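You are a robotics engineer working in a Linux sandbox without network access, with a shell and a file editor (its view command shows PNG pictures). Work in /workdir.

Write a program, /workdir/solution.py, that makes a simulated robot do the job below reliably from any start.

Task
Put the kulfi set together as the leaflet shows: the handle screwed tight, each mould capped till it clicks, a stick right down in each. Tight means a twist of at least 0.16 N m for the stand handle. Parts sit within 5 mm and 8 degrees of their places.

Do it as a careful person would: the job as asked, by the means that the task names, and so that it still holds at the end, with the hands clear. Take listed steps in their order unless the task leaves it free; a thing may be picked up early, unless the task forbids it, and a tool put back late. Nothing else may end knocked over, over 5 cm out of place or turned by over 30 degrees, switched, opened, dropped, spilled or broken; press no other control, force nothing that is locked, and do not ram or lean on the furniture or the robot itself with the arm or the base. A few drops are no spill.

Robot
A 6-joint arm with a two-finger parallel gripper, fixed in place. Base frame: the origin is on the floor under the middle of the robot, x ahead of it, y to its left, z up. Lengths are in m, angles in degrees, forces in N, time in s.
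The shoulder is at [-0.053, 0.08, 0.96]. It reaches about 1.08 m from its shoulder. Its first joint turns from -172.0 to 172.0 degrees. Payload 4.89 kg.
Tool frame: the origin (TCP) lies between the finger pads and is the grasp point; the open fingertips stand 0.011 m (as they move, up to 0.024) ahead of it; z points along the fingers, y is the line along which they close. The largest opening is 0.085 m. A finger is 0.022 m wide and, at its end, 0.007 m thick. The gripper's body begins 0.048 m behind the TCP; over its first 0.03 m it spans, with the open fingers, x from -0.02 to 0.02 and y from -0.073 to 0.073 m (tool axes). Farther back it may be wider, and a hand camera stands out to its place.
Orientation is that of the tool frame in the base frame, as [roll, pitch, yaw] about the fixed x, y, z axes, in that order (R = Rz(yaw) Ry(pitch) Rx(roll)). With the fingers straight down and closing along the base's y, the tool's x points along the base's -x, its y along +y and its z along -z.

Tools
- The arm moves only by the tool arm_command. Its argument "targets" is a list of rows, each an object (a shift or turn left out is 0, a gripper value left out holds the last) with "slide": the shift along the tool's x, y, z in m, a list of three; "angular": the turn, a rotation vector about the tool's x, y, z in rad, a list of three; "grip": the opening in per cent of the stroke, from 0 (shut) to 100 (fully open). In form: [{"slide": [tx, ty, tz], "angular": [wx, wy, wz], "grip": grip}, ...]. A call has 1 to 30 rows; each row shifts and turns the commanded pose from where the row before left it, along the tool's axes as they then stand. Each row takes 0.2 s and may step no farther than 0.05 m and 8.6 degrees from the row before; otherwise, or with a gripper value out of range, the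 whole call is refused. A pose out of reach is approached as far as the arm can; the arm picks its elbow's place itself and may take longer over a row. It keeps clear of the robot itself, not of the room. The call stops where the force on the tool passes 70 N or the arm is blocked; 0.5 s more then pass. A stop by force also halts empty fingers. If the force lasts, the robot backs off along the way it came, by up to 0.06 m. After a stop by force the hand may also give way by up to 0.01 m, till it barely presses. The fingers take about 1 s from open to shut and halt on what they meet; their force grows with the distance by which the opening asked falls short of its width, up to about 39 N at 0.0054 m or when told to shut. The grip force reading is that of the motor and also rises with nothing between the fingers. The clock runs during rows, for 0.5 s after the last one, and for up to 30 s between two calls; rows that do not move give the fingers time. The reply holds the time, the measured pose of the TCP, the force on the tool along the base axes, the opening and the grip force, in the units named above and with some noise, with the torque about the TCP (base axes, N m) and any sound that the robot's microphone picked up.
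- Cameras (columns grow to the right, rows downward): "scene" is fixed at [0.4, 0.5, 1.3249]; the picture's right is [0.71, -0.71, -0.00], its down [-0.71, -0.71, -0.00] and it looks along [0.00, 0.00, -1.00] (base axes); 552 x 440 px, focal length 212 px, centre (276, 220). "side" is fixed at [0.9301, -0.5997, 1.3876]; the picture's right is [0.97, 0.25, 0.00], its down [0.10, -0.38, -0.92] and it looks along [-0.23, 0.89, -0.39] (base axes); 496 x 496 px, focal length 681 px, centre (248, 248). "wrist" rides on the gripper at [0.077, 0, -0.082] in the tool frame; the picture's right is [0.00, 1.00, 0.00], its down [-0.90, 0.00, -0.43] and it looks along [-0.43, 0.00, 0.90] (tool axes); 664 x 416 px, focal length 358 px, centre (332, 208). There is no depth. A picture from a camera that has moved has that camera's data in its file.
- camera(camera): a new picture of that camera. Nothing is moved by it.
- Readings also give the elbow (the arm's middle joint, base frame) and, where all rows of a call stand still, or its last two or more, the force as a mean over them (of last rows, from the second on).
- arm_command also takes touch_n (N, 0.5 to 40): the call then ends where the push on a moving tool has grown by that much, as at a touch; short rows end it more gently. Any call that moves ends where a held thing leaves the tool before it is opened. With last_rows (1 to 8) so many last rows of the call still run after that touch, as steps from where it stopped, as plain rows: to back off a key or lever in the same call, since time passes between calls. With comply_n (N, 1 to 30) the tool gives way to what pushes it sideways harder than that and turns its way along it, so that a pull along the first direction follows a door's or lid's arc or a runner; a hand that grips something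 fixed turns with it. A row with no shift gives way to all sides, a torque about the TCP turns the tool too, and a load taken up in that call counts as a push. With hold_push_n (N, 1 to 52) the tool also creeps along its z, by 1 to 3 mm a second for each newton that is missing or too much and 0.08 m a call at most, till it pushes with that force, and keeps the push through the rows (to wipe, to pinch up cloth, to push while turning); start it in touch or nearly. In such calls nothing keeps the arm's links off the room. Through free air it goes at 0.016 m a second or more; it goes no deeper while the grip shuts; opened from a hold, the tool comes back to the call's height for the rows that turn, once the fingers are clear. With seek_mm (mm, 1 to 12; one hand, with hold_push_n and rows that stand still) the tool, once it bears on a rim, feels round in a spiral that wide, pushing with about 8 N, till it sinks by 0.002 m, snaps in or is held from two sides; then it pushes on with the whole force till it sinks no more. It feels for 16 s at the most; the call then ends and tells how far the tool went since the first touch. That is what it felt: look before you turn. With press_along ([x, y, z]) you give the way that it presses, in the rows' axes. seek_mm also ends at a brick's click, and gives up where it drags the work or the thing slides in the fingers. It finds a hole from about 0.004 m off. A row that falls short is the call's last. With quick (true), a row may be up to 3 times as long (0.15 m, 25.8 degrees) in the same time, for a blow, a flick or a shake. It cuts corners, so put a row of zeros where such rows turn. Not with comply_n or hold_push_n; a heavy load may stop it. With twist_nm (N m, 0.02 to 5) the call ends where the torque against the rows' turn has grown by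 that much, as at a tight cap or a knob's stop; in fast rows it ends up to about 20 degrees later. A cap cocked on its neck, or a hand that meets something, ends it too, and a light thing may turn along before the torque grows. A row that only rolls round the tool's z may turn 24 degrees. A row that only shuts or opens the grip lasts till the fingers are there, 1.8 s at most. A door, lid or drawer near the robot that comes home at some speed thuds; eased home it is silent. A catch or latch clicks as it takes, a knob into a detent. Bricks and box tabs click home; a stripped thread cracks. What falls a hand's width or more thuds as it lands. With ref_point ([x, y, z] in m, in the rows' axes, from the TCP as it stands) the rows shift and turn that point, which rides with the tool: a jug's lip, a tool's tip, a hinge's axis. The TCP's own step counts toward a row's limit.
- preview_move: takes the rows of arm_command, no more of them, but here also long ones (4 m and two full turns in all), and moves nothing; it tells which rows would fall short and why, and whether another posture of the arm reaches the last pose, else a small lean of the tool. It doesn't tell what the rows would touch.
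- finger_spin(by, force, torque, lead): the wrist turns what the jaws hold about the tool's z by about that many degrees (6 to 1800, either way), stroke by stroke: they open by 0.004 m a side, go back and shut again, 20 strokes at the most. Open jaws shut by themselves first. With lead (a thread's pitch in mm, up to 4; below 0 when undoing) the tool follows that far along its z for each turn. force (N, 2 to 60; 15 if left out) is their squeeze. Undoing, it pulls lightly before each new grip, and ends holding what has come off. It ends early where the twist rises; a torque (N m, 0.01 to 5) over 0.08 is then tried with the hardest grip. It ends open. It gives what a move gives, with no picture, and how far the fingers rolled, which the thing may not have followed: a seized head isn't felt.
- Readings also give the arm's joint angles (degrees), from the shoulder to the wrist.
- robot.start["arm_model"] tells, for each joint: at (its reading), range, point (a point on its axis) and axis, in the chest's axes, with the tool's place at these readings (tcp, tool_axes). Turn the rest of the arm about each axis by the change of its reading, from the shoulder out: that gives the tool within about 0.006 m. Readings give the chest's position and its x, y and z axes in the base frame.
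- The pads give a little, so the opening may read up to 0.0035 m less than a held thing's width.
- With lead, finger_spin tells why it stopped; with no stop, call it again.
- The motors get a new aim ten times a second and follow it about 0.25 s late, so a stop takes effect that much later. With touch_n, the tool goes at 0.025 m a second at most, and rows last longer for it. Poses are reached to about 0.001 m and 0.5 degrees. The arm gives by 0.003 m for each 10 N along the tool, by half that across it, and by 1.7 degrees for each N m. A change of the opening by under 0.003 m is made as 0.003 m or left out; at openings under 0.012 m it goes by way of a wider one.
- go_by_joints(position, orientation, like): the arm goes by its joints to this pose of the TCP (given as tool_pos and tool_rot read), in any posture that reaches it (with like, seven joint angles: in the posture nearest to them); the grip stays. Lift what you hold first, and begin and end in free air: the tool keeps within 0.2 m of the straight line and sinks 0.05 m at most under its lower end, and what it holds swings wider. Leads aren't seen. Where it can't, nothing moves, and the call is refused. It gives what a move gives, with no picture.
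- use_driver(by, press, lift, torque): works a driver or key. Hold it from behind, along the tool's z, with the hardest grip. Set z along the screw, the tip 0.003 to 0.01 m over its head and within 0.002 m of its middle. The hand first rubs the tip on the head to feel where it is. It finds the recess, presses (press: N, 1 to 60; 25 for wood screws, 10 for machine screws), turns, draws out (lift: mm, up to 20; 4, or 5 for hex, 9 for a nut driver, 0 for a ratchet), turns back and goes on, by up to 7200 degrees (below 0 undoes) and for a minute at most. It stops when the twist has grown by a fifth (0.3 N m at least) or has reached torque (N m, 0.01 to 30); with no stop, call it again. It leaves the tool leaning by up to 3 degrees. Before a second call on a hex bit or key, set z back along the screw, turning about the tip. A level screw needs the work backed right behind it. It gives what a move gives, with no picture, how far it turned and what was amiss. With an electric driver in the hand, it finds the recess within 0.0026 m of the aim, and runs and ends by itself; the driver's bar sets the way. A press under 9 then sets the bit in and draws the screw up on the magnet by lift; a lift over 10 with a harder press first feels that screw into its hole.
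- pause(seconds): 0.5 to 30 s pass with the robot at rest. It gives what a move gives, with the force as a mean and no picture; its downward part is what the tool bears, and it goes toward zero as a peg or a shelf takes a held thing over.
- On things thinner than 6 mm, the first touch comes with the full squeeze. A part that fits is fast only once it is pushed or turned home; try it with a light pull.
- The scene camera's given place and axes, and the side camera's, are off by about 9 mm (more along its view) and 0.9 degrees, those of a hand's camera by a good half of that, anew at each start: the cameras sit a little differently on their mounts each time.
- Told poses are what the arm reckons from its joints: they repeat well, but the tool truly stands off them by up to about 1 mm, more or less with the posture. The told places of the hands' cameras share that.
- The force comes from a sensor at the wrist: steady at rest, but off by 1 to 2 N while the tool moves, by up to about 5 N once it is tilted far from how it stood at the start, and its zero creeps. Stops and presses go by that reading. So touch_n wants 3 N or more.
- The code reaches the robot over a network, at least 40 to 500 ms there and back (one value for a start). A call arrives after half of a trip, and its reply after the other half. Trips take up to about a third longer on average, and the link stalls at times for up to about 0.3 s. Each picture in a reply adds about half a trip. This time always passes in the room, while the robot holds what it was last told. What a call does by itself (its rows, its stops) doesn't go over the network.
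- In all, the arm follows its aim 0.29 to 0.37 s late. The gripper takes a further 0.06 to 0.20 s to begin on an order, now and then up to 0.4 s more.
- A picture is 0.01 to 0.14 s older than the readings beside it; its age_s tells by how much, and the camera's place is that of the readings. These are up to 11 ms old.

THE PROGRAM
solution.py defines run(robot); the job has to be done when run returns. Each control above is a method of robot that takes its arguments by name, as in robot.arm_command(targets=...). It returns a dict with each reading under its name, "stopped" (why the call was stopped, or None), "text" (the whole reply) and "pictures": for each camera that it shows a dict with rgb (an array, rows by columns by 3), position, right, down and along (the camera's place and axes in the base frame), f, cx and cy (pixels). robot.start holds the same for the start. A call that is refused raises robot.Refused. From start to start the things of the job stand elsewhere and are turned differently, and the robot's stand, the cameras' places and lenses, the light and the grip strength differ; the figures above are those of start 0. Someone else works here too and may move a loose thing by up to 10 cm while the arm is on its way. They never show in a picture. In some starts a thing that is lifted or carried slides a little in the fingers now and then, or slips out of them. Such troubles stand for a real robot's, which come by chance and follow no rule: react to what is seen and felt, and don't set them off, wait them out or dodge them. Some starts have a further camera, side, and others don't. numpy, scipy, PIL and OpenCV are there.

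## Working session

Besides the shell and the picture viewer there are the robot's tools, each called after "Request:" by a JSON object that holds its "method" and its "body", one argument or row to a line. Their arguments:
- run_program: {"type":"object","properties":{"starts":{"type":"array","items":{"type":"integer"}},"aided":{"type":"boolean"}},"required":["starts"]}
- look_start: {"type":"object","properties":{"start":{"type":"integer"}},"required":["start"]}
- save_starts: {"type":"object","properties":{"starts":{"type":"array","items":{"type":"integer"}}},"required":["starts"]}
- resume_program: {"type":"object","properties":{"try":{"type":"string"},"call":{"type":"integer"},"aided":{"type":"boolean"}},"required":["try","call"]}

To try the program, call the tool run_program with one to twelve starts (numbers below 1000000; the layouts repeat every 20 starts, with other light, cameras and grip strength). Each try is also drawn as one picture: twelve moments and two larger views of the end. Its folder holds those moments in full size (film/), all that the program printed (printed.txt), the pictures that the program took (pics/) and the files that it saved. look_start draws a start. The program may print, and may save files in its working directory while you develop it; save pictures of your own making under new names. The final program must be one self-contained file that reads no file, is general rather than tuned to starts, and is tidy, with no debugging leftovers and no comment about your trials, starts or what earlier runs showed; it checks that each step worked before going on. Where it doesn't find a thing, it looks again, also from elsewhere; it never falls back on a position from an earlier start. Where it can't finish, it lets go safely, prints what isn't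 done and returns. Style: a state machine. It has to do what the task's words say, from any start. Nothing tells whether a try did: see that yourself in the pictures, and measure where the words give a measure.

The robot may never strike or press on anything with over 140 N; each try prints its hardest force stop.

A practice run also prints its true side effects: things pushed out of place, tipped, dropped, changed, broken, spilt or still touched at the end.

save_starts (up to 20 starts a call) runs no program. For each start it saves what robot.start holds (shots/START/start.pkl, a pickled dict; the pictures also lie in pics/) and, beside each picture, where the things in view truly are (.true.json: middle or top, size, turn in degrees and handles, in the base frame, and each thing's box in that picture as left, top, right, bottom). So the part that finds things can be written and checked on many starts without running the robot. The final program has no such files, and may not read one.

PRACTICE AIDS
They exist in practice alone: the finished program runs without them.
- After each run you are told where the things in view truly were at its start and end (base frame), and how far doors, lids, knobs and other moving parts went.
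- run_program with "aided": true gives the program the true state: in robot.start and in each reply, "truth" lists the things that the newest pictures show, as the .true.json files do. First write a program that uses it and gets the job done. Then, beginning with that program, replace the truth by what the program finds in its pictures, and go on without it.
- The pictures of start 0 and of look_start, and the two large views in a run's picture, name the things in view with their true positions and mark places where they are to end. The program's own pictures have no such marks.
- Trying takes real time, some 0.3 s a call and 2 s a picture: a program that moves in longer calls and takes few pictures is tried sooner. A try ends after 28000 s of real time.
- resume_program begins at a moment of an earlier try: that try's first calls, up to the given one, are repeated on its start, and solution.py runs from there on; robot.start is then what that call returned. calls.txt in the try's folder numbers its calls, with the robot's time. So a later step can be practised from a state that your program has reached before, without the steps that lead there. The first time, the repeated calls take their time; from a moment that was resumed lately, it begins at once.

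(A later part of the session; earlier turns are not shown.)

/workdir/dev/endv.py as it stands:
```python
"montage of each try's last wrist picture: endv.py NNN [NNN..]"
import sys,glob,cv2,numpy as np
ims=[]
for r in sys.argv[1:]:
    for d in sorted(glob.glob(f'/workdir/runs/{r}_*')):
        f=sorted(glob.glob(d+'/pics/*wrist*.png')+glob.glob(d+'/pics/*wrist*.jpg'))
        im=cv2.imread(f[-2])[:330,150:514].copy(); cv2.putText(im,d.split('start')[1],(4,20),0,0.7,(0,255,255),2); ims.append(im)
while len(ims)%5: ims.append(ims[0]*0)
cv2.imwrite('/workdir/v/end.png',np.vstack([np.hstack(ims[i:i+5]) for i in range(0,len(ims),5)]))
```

View /workdir/v/end.png

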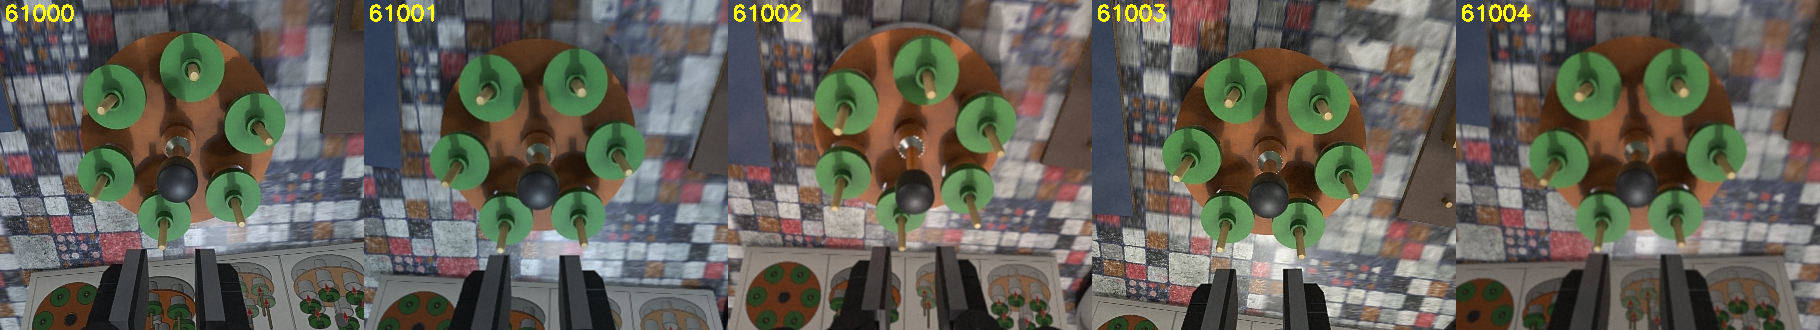

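View /workdir/runs/043_start61004/film.png

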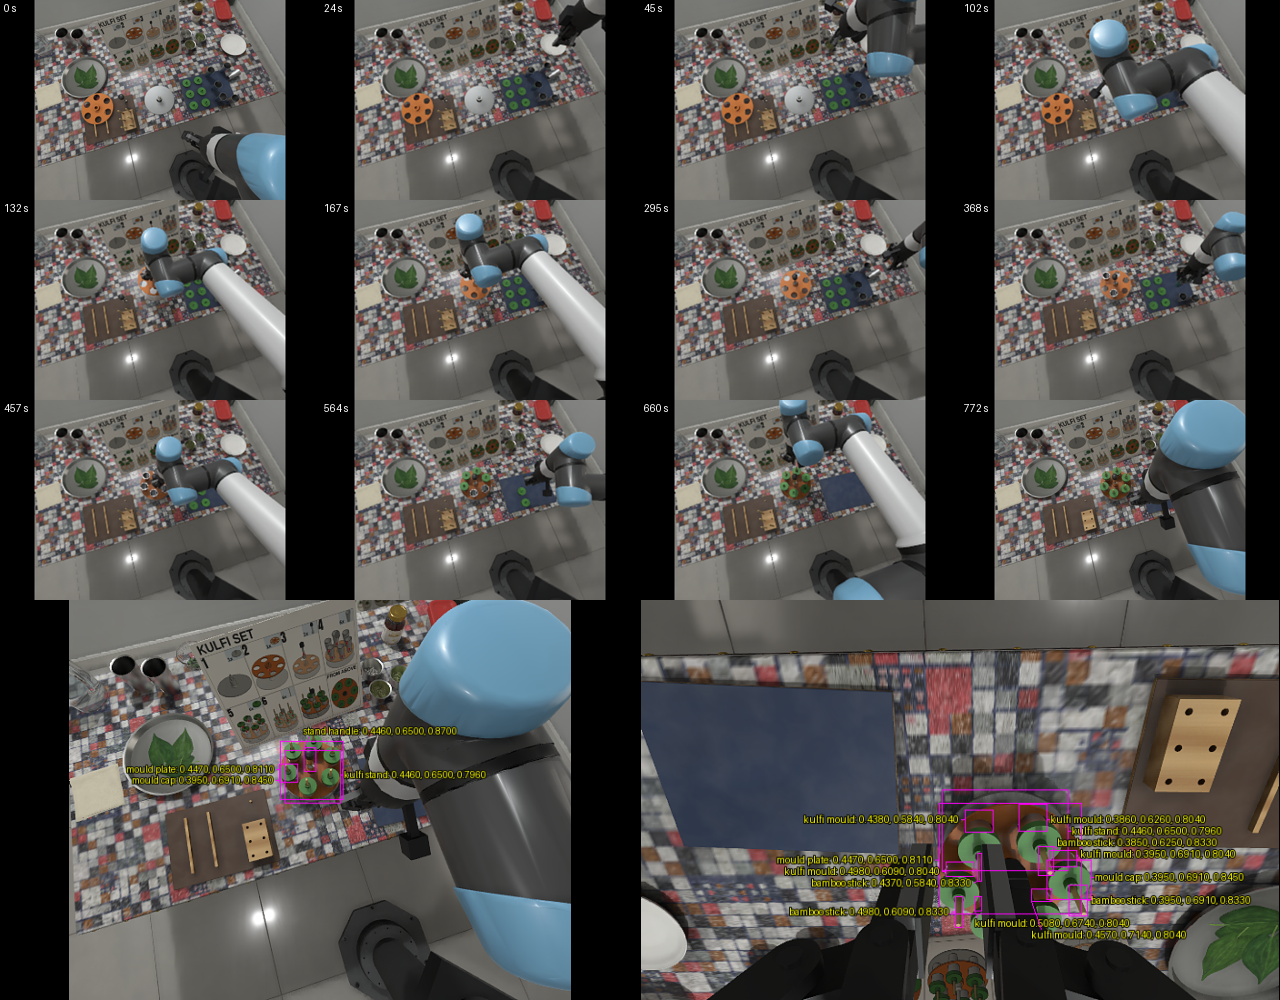

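Request:
{"method": "run_program", "body": {
  "starts": [61005,61006,61007,61008,61009]
}}

```text
start 61005: the program ran to its end; ended at 1047 s after 567 calls; force stops 0; side effects: none; picture: runs/044_start61005/film.png
truly, at the start (base frame, m): kulfi stand middle [0.391, 0.742, 0.796], turned -34.0 degrees; mould plate middle [-0.024, 0.965, 0.781], turned 120.0 degrees; kulfi mould middle [0.537, 0.37, 0.805], turned -162.0 degrees; bamboo stick middle [0.099, 0.779, 0.83], turned -45.0 degrees; kulfi mould middle [0.579, 0.474, 0.805], turned -40.0 degrees; bamboo stick middle [0.127, 0.808, 0.83], turned -45.0 degrees; kulfi mould middle [0.626, 0.53, 0.805], turned -40.0 degrees; bamboo stick middle [0.155, 0.836, 0.83], turned -45.0 degrees; kulfi mould middle [0.612, 0.348, 0.805], turned 56.0 degrees; bamboo stick middle [0.125, 0.752, 0.83], turned -45.0 degrees; kulfi mould middle [0.636, 0.427, 0.805], turned -40.0 degrees; bamboo stick middle [0.154, 0.781, 0.83], turned -45.0 degrees; kulfi mould middle [0.67, 0.486, 0.805], turned 45.0 degrees; bamboo stick middle [0.182, 0.809, 0.83], turned -45.0 degrees; stand handle middle [0.208, 0.943, 0.778], turned -33.0 degrees; mould cap middle [0.377, 0.506, 0.777], turned 61.0 degrees
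truly, at the end (base frame, m): kulfi stand middle [0.391, 0.742, 0.796], turned -34.0 degrees; mould plate middle [0.392, 0.742, 0.811], turned 87.0 degrees; kulfi mould middle [0.447, 0.706, 0.804], turned -87.0 degrees; bamboo stick middle [0.387, 0.675, 0.833], turned -66.0 degrees; kulfi mould middle [0.45, 0.772, 0.804], turned -60.0 degrees; bamboo stick middle [0.334, 0.711, 0.833], turned -66.0 degrees; kulfi mould middle [0.395, 0.807, 0.804], turned 92.0 degrees; bamboo stick middle [0.337, 0.778, 0.833], turned -96.0 degrees; kulfi mould middle [0.387, 0.675, 0.804], turned 128.0 degrees; bamboo stick middle [0.446, 0.707, 0.834], turned -133.0 degrees; kulfi mould middle [0.333, 0.711, 0.804], turned -13.0 degrees; bamboo stick middle [0.449, 0.772, 0.833], turned -65.0 degrees; kulfi mould middle [0.337, 0.779, 0.804], turned 25.0 degrees; bamboo stick middle [0.395, 0.806, 0.833], turned -67.0 degrees; stand handle middle [0.391, 0.742, 0.87], turned 41.0 degrees; mould cap middle [0.337, 0.779, 0.845], turned 154.0 degrees
handle: the handle can't be set down as it is held
handle: the handle can't be set down as it is held
handle: the handle is not where it was
The kulfi set is put together.

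start 61006: the program ran to its end; ended at 811 s after 428 calls; force stops 0; side effects: none; picture: runs/044_start61006/film.png
truly, at the start (base frame, m): kulfi stand middle [0.475, 0.659, 0.796], turned -31.0 degrees; mould plate middle [0.121, 0.926, 0.787], turned -158.0 degrees; kulfi mould middle [0.639, 0.349, 0.805], turned 173.0 degrees; bamboo stick middle [0.213, 0.767, 0.83], turned -45.0 degrees; kulfi mould middle [0.713, 0.38, 0.805], turned -46.0 degrees; bamboo stick middle [0.241, 0.795, 0.83], turned -45.0 degrees; kulfi mould middle [0.74, 0.477, 0.805], turned 172.0 degrees; bamboo stick middle [0.269, 0.823, 0.83], turned -45.0 degrees; kulfi mould middle [0.678, 0.262, 0.805], turned -6.0 degrees; bamboo stick middle [0.24, 0.74, 0.83], turned -45.0 degrees; kulfi mould middle [0.816, 0.329, 0.777], turned 73.0 degrees; bamboo stick middle [0.268, 0.768, 0.83], turned -45.0 degrees; kulfi mould middle [0.78, 0.411, 0.805], turned -45.0 degrees; bamboo stick middle [0.296, 0.797, 0.83], turned -45.0 degrees; stand handle middle [0.345, 0.838, 0.781], turned 80.0 degrees; mould cap middle [0.521, 0.466, 0.779], turned -45.0 degrees
truly, at the end (base frame, m): kulfi stand middle [0.475, 0.659, 0.796], turned -31.0 degrees; mould plate middle [0.475, 0.658, 0.811], turned 149.0 degrees; kulfi mould middle [0.532, 0.69, 0.804], turned -177.0 degrees; bamboo stick middle [0.416, 0.626, 0.833], turned -64.0 degrees; kulfi mould middle [0.418, 0.693, 0.804], turned -52.0 degrees; bamboo stick middle [0.473, 0.591, 0.833], turned -64.0 degrees; kulfi mould middle [0.476, 0.723, 0.804], turned 123.0 degrees; bamboo stick middle [0.419, 0.692, 0.833], turned -87.0 degrees; kulfi mould middle [0.473, 0.591, 0.804], turned 5.0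 degrees; bamboo stick middle [0.529, 0.624, 0.833], turned -136.0 degrees; kulfi mould middle [0.53, 0.624, 0.804], turned -88.0 degrees; bamboo stick middle [0.476, 0.723, 0.833], turned -51.0 degrees; kulfi mould middle [0.417, 0.626, 0.804], turned 8.0 degrees; bamboo stick middle [0.533, 0.69, 0.833], turned -64.0 degrees; stand handle middle [0.475, 0.659, 0.87], turned 161.0 degrees; mould cap middle [0.53, 0.624, 0.845], turned -69.0 degrees
handle: the handle is not where it was
The kulfi set is put together.

start 61007: the program ran to its end; ended at 761 s after 434 calls; force stops 0; side effects: none; picture: runs/044_start61007/film.png
truly, at the start (base frame, m): kulfi stand middle [0.347, 0.646, 0.796], turned -142.0 degrees; mould plate middle [0.061, 0.917, 0.787], turned 3.0 degrees; kulfi mould middle [0.525, 0.306, 0.805], turned -143.0 degrees; bamboo stick middle [0.132, 0.726, 0.83], turned -36.0 degrees; kulfi mould middle [0.571, 0.377, 0.805], turned -45.0 degrees; bamboo stick middle [0.156, 0.759, 0.83], turned -36.0 degrees; kulfi mould middle [0.652, 0.436, 0.805], turned -154.0 degrees; bamboo stick middle [0.179, 0.791, 0.83], turned -36.0 degrees; kulfi mould middle [0.574, 0.26, 0.805], turned 91.0 degrees; bamboo stick middle [0.163, 0.704, 0.83], turned -36.0 degrees; kulfi mould middle [0.632, 0.345, 0.805], turned 78.0 degrees; bamboo stick middle [0.187, 0.736, 0.83], turned -36.0 degrees; kulfi mould middle [0.723, 0.435, 0.777], turned -47.0 degrees; bamboo stick middle [0.21, 0.769, 0.83], turned -36.0 degrees; stand handle middle [0.191, 0.831, 0.781], turned 138.0 degrees; mould cap middle [0.37, 0.446, 0.777], turned 85.0 degrees
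truly, at the end (base frame, m): kulfi stand middle [0.347, 0.646, 0.796], turned -142.0 degrees; mould plate middle [0.347, 0.647, 0.811], turned -22.0 degrees; kulfi mould middle [0.286, 0.672, 0.804], turned -120.0 degrees; bamboo stick middle [0.294, 0.605, 0.834], turned -52.0 degrees; kulfi mould middle [0.399, 0.686, 0.804], turned 33.0 degrees; bamboo stick middle [0.356, 0.58, 0.833], turned -58.0 degrees; kulfi mould middle [0.339, 0.71, 0.804], turned 142.0 degrees; bamboo stick middle [0.286, 0.672, 0.833], turned -82.0 degrees; kulfi mould middle [0.295, 0.606, 0.804], turned 116.0 degrees; bamboo stick middle [0.408, 0.621, 0.833], turned -129.0 degrees; kulfi mould middle [0.356, 0.58, 0.804], turned 118.0 degrees; bamboo stick middle [0.338, 0.71, 0.833], turned -52.0 degrees; kulfi mould middle [0.408, 0.622, 0.804], turned 20.0 degrees; bamboo stick middle [0.399, 0.685, 0.833], turned -53.0 degrees; stand handle middle [0.347, 0.646, 0.87], turned -131.0 degrees; mould cap middle [0.399, 0.686, 0.845], turned 167.0 degrees
mould: the mould is not where it was
The kulfi set is put together.

start 61008: the program ran to its end; ended at 789 s after 305 calls; force stops 0; side effects: none; picture: runs/044_start61008/film.png
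truly, at the start (base frame, m): kulfi stand middle [0.51, 0.789, 0.796], turned -23.0 degrees; mould plate middle [0.095, 0.976, 0.782], turned 148.0 degrees; kulfi mould middle [0.651, 0.444, 0.805], turned -50.0 degrees; bamboo stick middle [0.246, 0.824, 0.83], turned -36.0 degrees; kulfi mould middle [0.706, 0.49, 0.805], turned -50.0 degrees; bamboo stick middle [0.27, 0.857, 0.83], turned -36.0 degrees; kulfi mould middle [0.773, 0.517, 0.805], turned 0.0 degrees; bamboo stick middle [0.293, 0.889, 0.83], turned -36.0 degrees; kulfi mould middle [0.683, 0.36, 0.805], turned -111.0 degrees; bamboo stick middle [0.277, 0.802, 0.83], turned -36.0 degrees; kulfi mould middle [0.756, 0.419, 0.805], turned -71.0 degrees; bamboo stick middle [0.301, 0.834, 0.83], turned -36.0 degrees; kulfi mould middle [0.819, 0.469, 0.805], turned 34.0 degrees; bamboo stick middle [0.324, 0.867, 0.83], turned -36.0 degrees; stand handle middle [0.307, 0.942, 0.781], turned -151.0 degrees; mould cap middle [0.556, 0.559, 0.779], turned -50.0 degrees
truly, at the end (base frame, m): kulfi stand middle [0.49, 0.75, 0.796], turned -24.0 degrees; mould plate middle [0.49, 0.751, 0.811], turned 36.0 degrees; kulfi mould middle [0.651, 0.444, 0.805], turned -50.0 degrees; bamboo stick middle [0.246, 0.824, 0.83], turned -36.0 degrees; kulfi mould middle [0.706, 0.49, 0.805], turned -50.0 degrees; bamboo stick middle [0.27, 0.857, 0.83], turned -36.0 degrees; kulfi mould middle [0.773, 0.517, 0.805], turned 0.0 degrees; bamboo stick middle [0.293, 0.889, 0.83], turned -36.0 degrees; kulfi mould middle [0.683, 0.36, 0.805], turned -111.0 degrees; bamboo stick middle [0.277, 0.802, 0.83], turned -36.0 degrees; kulfi mould middle [0.756, 0.419, 0.805], turned -71.0 degrees; bamboo stick middle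 [0.301, 0.834, 0.83], turned -36.0 degrees; kulfi mould middle [0.819, 0.469, 0.805], turned 34.0 degrees; bamboo stick middle [0.324, 0.867, 0.83], turned -36.0 degrees; stand handle middle [0.304, 0.946, 0.781], turned 127.0 degrees; mould cap middle [0.556, 0.559, 0.779], turned -50.0 degrees
plate: nothing bore the plate where it should rest
plate: nothing bore the plate where it should rest
handle: no grip on the handle was found
handle: no grip on the handle was found
handle: no grip on the handle was found
handle: no grip on the handle was found
handle: no grip on the handle was found
handle: no grip on the handle was found
handle: no grip on the handle was found
handle: no grip on the handle was found
handle: no grip on the handle was found
handle: no grip on the handle was found
Not done: handle, tighten, mould, cap, stick, check

start 61009: the program ran to its end; ended at 754 s after 417 calls; force stops 0; side effects: none; picture: runs/044_start61009/film.png
truly, at the start (base frame, m): kulfi stand middle [0.389, 0.627, 0.796], turned -47.0 degrees; mould plate middle [-0.019, 0.909, 0.781], turned 27.0 degrees; kulfi mould middle [0.558, 0.338, 0.805], turned -36.0 degrees; bamboo stick middle [0.13, 0.731, 0.83], turned -37.0 degrees; kulfi mould middle [0.601, 0.397, 0.805], turned -36.0 degrees; bamboo stick middle [0.153, 0.763, 0.83], turned -37.0 degrees; kulfi mould middle [0.643, 0.455, 0.805], turned -36.0 degrees; bamboo stick middle [0.177, 0.795, 0.83], turned -37.0 degrees; kulfi mould middle [0.602, 0.273, 0.805], turned -45.0 degrees; bamboo stick middle [0.16, 0.709, 0.83], turned -37.0 degrees; kulfi mould middle [0.661, 0.353, 0.805], turned -36.0 degrees; bamboo stick middle [0.184, 0.741, 0.83], turned -37.0 degrees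; kulfi mould middle [0.703, 0.411, 0.805], turned -36.0 degrees; bamboo stick middle [0.208, 0.773, 0.83], turned -37.0 degrees; stand handle middle [0.208, 0.876, 0.781], turned -82.0 degrees; mould cap middle [0.439, 0.426, 0.779], turned -36.0 degrees
truly, at the end (base frame, m): kulfi stand middle [0.389, 0.627, 0.796], turned -47.0 degrees; mould plate middle [0.389, 0.627, 0.811], turned -48.0 degrees; kulfi mould middle [0.344, 0.675, 0.804], turned -53.0 degrees; bamboo stick middle [0.37, 0.565, 0.833], turned -61.0 degrees; kulfi mould middle [0.453, 0.641, 0.804], turned 103.0 degrees; bamboo stick middle [0.323, 0.613, 0.833], turned -55.0 degrees; kulfi mould middle [0.41, 0.691, 0.804], turned -11.0 degrees; bamboo stick middle [0.433, 0.578, 0.833], turned -24.0 degrees; kulfi mould middle [0.37, 0.565, 0.804], turned 15.0 degrees; bamboo stick middle [0.344, 0.674, 0.834], turned -56.0 degrees; kulfi mould middle [0.324, 0.613, 0.804], turned 5.0 degrees; bamboo stick middle [0.453, 0.64, 0.834], turned -60.0 degrees; kulfi mould middle [0.433, 0.578, 0.804], turned 43.0 degrees; bamboo stick middle [0.409, 0.69, 0.834], turned -54.0 degrees; stand handle middle [0.389, 0.627, 0.87], turned -40.0 degrees; mould cap middle [0.344, 0.675, 0.845], turned 29.0 degrees
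The kulfi set is put together.
```

```bash
cd /workdir; md5sum solution.py; python dev/endv.py 044; ls dev; ls runs/044_start61008 runs/044_start61008/pics | head -150; cat runs/044_start61008/printed.txt
```

```text
8d92612aaa8f0905159e4c18a2e2f9b1  solution.py
b2.py
b3.sh
ba.py
base0.py
base1.py
brief.py
build.py
ch.py
crop.py
data.py
drops.txt
e1.py
e2.py
e3.py
e4.py
e40.py
e41.py
e42.py
e43.py
e5.py
e50.py
e51.py
e52.py
e53.py
e6.py
e60.py
e61.py
e62.py
e63.py
e7.py
ed.py
endv.py
final_v1.py
final_v2.py
fits.pkl
fp.py
lib.py
m1.py
m2.py
m3.py
m4.py
mont.py
mv.py
pv.py
rec.py
rect.py
resume.txt.bak
slides.py
slips.py
src
src_bak1
src_bak2
src_bak3
src_bak4
src_bak5
t1.py
t10.py
t11.py
t12.py
t13.py
t14.py
t15.py
t16.py
t17.py
t18.py
t19.py
t2.py
t20.py
t21.py
t22.py
t23.py
t24.py
t3.py
t30.py
t31.py
t32.py
t33.py
t34.py
t35.py
t36.py
t37.py
t38.py
t4.py
t40.py
t41.py
t42.py
t43.py
t44.py
t45.py
t46.py
t47.py
t48.py
t49.py
t5.py
t50.py
t51.py
t52.py
t53.py
t54.py
t55.py
t6.py
t7.py
t8.py
t9.py
tr.py
tt.py
x1.py
x2.py
x3.py
x4.py
x5.py
x6.py
x7.py
x8.py
runs/044_start61008:
calls.txt
film
film.png
pics
printed.txt
solution.py

runs/044_start61008/pics:
000_scene.json
000_scene.png
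000_side.json
000_side.png
000_wrist.json
000_wrist.png
004_wrist.json
004_wrist.png
006_wrist.json
006_wrist.png
009_wrist.json
009_wrist.png
011_wrist.json
011_wrist.png
013_wrist.json
013_wrist.png
016_wrist.json
016_wrist.png
018_wrist.json
018_wrist.png
021_wrist.json
021_wrist.png
024_wrist.json
024_wrist.png
026_wrist.json
026_wrist.png
029_wrist.json
029_wrist.png
031_wrist.json
031_wrist.png
034_wrist.json
034_wrist.png
036_wrist.json
036_wrist.png
039_wrist.json
039_wrist.png
041_wrist.json
041_wrist.png
044_wrist.json
044_wrist.png
046_wrist.json
046_wrist.png
050_wrist.json
050_wrist.png
054_wrist.json
054_wrist.png
057_wrist.json
057_wrist.png
063_wrist.json
063_wrist.png
065_wrist.json
065_wrist.png
074_wrist.json
074_wrist.png
077_wrist.json
077_wrist.png
080_wrist.json
080_wrist.png
084_wrist.json
084_wrist.png
088_wrist.json
088_wrist.png
093_wrist.json
093_wrist.png
095_wrist.json
095_wrist.png
102_wrist.json
102_wrist.png
113_wrist.json
113_wrist.png
121_wrist.json
121_wrist.png
124_wrist.json
124_wrist.png
127_wrist.json
127_wrist.png
129_wrist.json
129_wrist.png
131_wrist.json
131_wrist.png
135_wrist.json
135_wrist.png
140_wrist.json
140_wrist.png
143_wrist.json
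143_wrist.png
148_wrist.json
148_wrist.png
150_wrist.json
150_wrist.png
157_wrist.json
157_wrist.png
167_wrist.json
167_wrist.png
175_wrist.json
175_wrist.png
177_wrist.json
177_wrist.png
179_wrist.json
179_wrist.png
181_wrist.json
181_wrist.png
183_wrist.json
183_wrist.png
186_wrist.json
186_wrist.png
190_wrist.json
190_wrist.png
193_wrist.json
193_wrist.png
197_wrist.json
197_wrist.png
199_wrist.json
199_wrist.png
207_wrist.json
207_wrist.png
212_wrist.json
212_wrist.png
215_wrist.json
215_wrist.png
219_wrist.json
219_wrist.png
222_wrist.json
222_wrist.png
225_wrist.json
225_wrist.png
228_wrist.json
228_wrist.png
230_wrist.json
230_wrist.png
234_wrist.json
234_wrist.png
237_wrist.json
237_wrist.png
240_wrist.json
240_wrist.png
243_wrist.json
243_wrist.png
245_wrist.json
245_wrist.png
248_wrist.json
plate: nothing bore the plate where it should rest
plate: nothing bore the plate where it should rest
handle: no grip on the handle was found
handle: no grip on the handle was found
handle: no grip on the handle was found
handle: no grip on the handle was found
handle: no grip on the handle was found
handle: no grip on the handle was found
handle: no grip on the handle was found
handle: no grip on the handle was found
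handle: no grip on the handle was found
handle: no grip on the handle was found
Not done: handle, tighten, mould, cap, stick, check
```

View /workdir/runs/044_start61008/film.png

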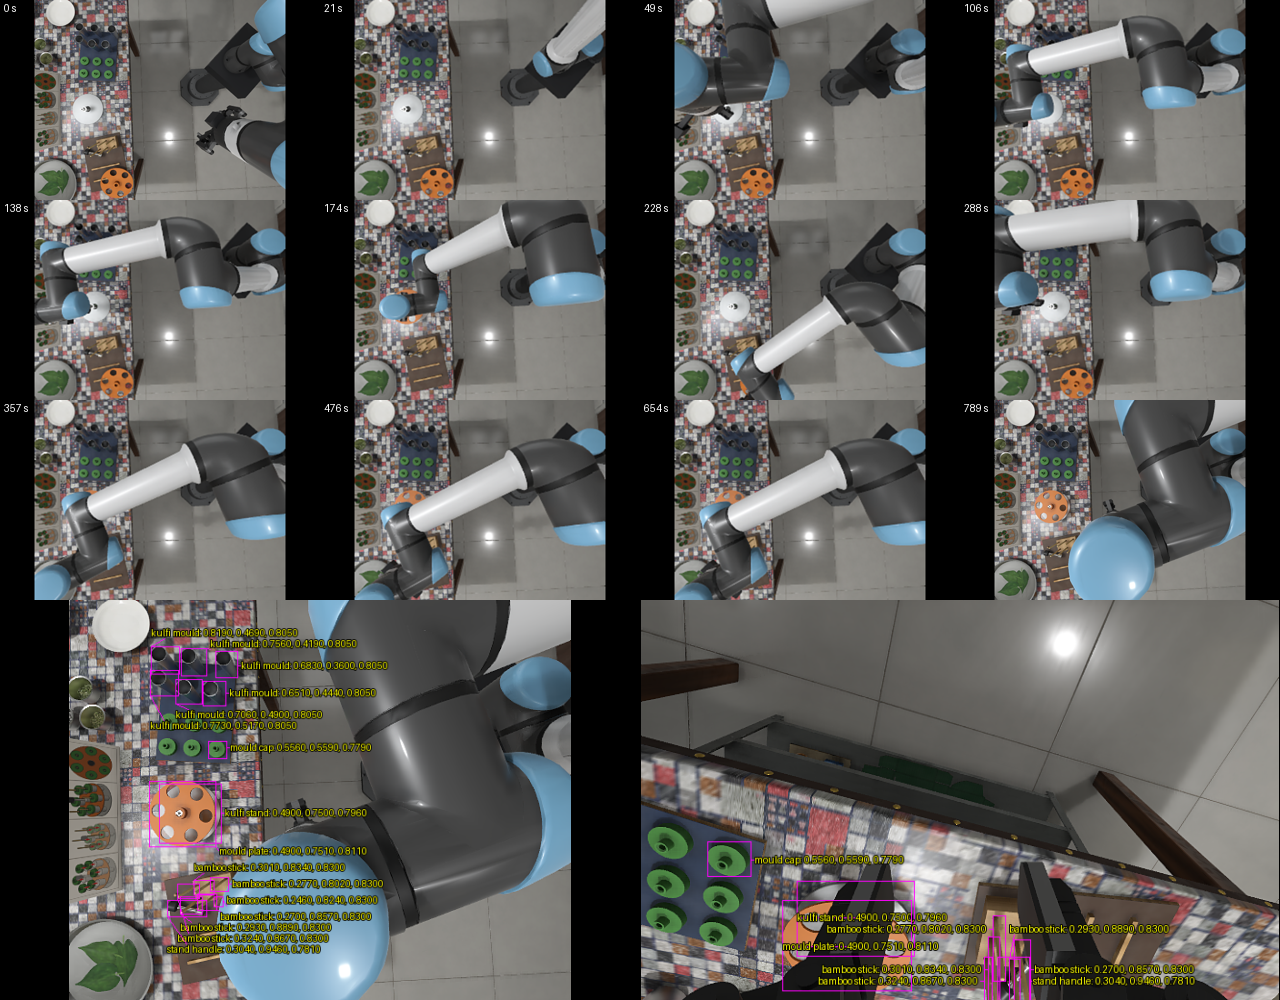

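```bash
cd /workdir; wc -l dev/src/*; cat dev/build.py; cat dev/fp.py; sed -n 60,310p runs/044_start61008/calls.txt | cut -c1-170
```

```text
   106 dev/src/a_head.py
   180 dev/src/b_arm.py
   144 dev/src/b_shapes.py
   151 dev/src/c_view.py
   103 dev/src/d_fit.py
   154 dev/src/e_find.py
   164 dev/src/f_terrain.py
   253 dev/src/g_plan.py
   244 dev/src/h_world.py
   301 dev/src/i_hand.py
   274 dev/src/j_job.py
  2074 total
import glob,sys,re
src=''.join(open(f).read() for f in sorted(glob.glob('/workdir/dev/src/*.py')))
if 'final' in sys.argv:
    src=''.join(l for l in src.splitlines(True) if not l.rstrip().endswith('# DEV'))
else:
    src+=open('/workdir/dev/rec.py').read()
    for extra in sys.argv[1:]: src+='\n'+open(extra).read()
compile(src,'solution.py','exec'); open('/workdir/solution.py','w').write(src); print(len(src.splitlines()),'lines')
"pictures of a final-build run by call number: fp.py run first last cols scale"
import sys,glob,os,cv2,json,numpy as np
from lib import sheet
d=glob.glob(f'/workdir/runs/{sys.argv[1]}*')[0]
cams=[int(l.split()[0]) for l in open(d+'/calls.txt') if 'camera' in l]
pics=sorted(glob.glob(d+'/pics/*_wrist.png'))
pics=pics[len(pics)-len(cams):]
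sel=[(c,p) for c,p in zip(cams,pics) if int(sys.argv[2])<=c<=int(sys.argv[3])]
for c,p in sel:
    j=json.load(open(p[:-4]+'.json')); print(c,os.path.basename(p),j['position'],j['along'])
sheet([cv2.imread(p)[...,::-1].copy() for c,p in sel],'/workdir/v/s.png',int(sys.argv[4]),float(sys.argv[5]),[str(c) for c,p in sel])
60 131.0 s arm_command
61 134.2 s arm_command
62 134.4 s camera
63 137.8 s arm_command
64 138.1 s camera
65 140.0 s arm_command
66 143.3 s arm_command
67 144.8 s arm_command
68 145.1 s camera
69 149.7 s arm_command
70 151.0 s arm_command
71 151.3 s camera
72 154.9 s arm_command
73 156.0 s arm_command
74 157.5 s arm_command
75 157.8 s camera
76 160.9 s arm_command
77 161.2 s camera
78 162.9 s arm_command
79 164.4 s arm_command
80 166.6 s arm_command
81 170.1 s arm_command
82 171.6 s arm_command
83 171.9 s camera
84 173.8 s arm_command
85 175.9 s arm_command
86 178.0 s arm_command
87 180.1 s arm_command
88 181.6 s arm_command
89 183.5 s arm_command
90 187.1 s arm_command
91 189.0 s arm_command
92 189.3 s camera
93 191.1 s arm_command
94 194.0 s arm_command
95 195.3 s arm_command
96 197.1 s arm_command
97 198.9 s arm_command
98 202.5 s arm_command
99 202.8 s camera
100 205.9 s arm_command
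101 206.1 s camera
102 209.3 s arm_command
103 210.7 s arm_command
104 210.9 s camera
105 213.0 s arm_command
106 213.3 s camera
107 216.6 s arm_command
108 216.9 s camera
109 220.3 s arm_command
110 221.6 s arm_command
111 221.9 s camera
112 223.5 s arm_command
113 226.8 s arm_command
114 228.3 s arm_command
115 228.6 s camera
116 233.0 s arm_command
117 234.3 s arm_command
118 234.7 s camera
119 238.9 s arm_command
120 240.7 s arm_command
121 242.2 s arm_command
122 242.4 s camera
123 245.5 s arm_command
124 245.8 s camera
125 247.7 s arm_command
126 249.3 s arm_command
127 251.5 s arm_command
128 255.2 s arm_command
129 256.7 s arm_command
130 257.0 s camera
131 258.8 s arm_command
132 260.8 s arm_command
133 263.0 s arm_command
134 265.1 s arm_command
135 266.6 s arm_command
136 268.4 s arm_command
137 272.0 s arm_command
138 273.9 s arm_command
139 274.2 s camera
140 276.0 s arm_command
141 279.0 s arm_command
142 280.5 s arm_command
143 282.3 s arm_command
144 284.1 s arm_command
145 287.7 s arm_command
146 288.0 s camera
147 291.1 s arm_command
148 291.4 s camera
149 294.5 s arm_command
150 294.8 s camera
151 296.6 s arm_command
152 296.9 s camera
153 300.3 s arm_command
154 300.6 s camera
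155 304.0 s arm_command
156 304.3 s camera
157 305.9 s arm_command
158 309.4 s arm_command
159 310.9 s arm_command
160 311.2 s camera
161 315.5 s arm_command
162 316.8 s arm_command
163 317.1 s camera
164 321.2 s arm_command
165 322.8 s arm_command
166 323.0 s camera
167 326.1 s arm_command
168 326.4 s camera
169 328.1 s arm_command
170 329.6 s arm_command
171 332.1 s arm_command
172 339.1 s arm_command
173 340.6 s arm_command
174 342.5 s arm_command
175 342.8 s camera
176 344.6 s arm_command
177 347.4 s arm_command
178 348.8 s arm_command
179 350.5 s arm_command
180 350.8 s camera
181 352.6 s arm_command
182 355.1 s arm_command
183 355.4 s camera
184 357.1 s arm_command
185 361.1 s arm_command
186 361.5 s camera
187 385.9 s arm_command
188 386.2 s camera
189 389.4 s arm_command
190 390.6 s arm_command
191 390.9 s camera
192 392.6 s arm_command
193 395.5 s arm_command
194 395.8 s camera
195 401.0 s arm_command
196 401.3 s camera
197 402.8 s arm_command
198 407.1 s arm_command
199 407.4 s camera
200 432.0 s arm_command
201 432.3 s camera
202 435.4 s arm_command
203 436.7 s arm_command
204 437.0 s camera
205 438.5 s arm_command
206 441.4 s arm_command
207 441.7 s camera
208 445.4 s arm_command
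209 445.7 s camera
210 447.2 s arm_command
211 451.3 s arm_command
212 451.6 s camera
213 476.3 s arm_command
214 476.7 s camera
215 479.8 s arm_command
216 481.1 s arm_command
217 481.4 s camera
218 483.0 s arm_command
219 485.9 s arm_command
220 486.2 s camera
221 489.8 s arm_command
222 490.2 s camera
223 491.7 s arm_command
224 496.0 s arm_command
225 496.3 s camera
226 521.6 s arm_command
227 521.9 s camera
228 525.0 s arm_command
229 526.3 s arm_command
230 526.6 s camera
231 528.2 s arm_command
232 531.1 s arm_command
233 531.4 s camera
234 535.3 s arm_command
235 535.6 s camera
236 537.1 s arm_command
237 541.4 s arm_command
238 541.7 s camera
239 566.4 s arm_command
240 566.6 s camera
241 569.8 s arm_command
242 571.1 s arm_command
243 571.4 s camera
244 573.0 s arm_command
245 575.9 s arm_command
246 576.2 s camera
247 579.7 s arm_command
248 580.0 s camera
249 581.6 s arm_command
250 585.9 s arm_command
251 586.1 s camera
252 610.7 s arm_command
253 610.9 s camera
254 614.0 s arm_command
255 615.5 s arm_command
256 615.7 s camera
257 617.3 s arm_command
258 620.2 s arm_command
259 620.5 s camera
260 624.1 s arm_command
261 624.3 s camera
262 625.9 s arm_command
263 630.0 s arm_command
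264 630.3 s camera
265 653.9 s arm_command
266 654.2 s camera
267 657.3 s arm_command
268 658.6 s arm_command
269 658.9 s camera
270 660.4 s arm_command
271 663.3 s arm_command
272 663.6 s camera
273 667.2 s arm_command
274 667.5 s camera
275 669.0 s arm_command
276 673.3 s arm_command
277 673.6 s camera
278 697.2 s arm_command
279 697.5 s camera
280 700.7 s arm_command
281 702.0 s arm_command
282 702.3 s camera
283 703.8 s arm_command
284 706.8 s arm_command
285 707.1 s camera
286 710.7 s arm_command
287 711.0 s camera
288 712.5 s arm_command
289 716.9 s arm_command
290 717.1 s camera
291 741.1 s arm_command
292 741.4 s camera
293 744.5 s arm_command
294 745.9 s arm_command
295 746.1 s camera
296 747.7 s arm_command
297 750.6 s arm_command
298 750.9 s camera
299 755.7 s arm_command
300 756.0 s camera
301 757.5 s arm_command
302 761.9 s arm_command
303 762.2 s camera
304 786.3 s arm_command
305 788.8 s go_by_joints
```

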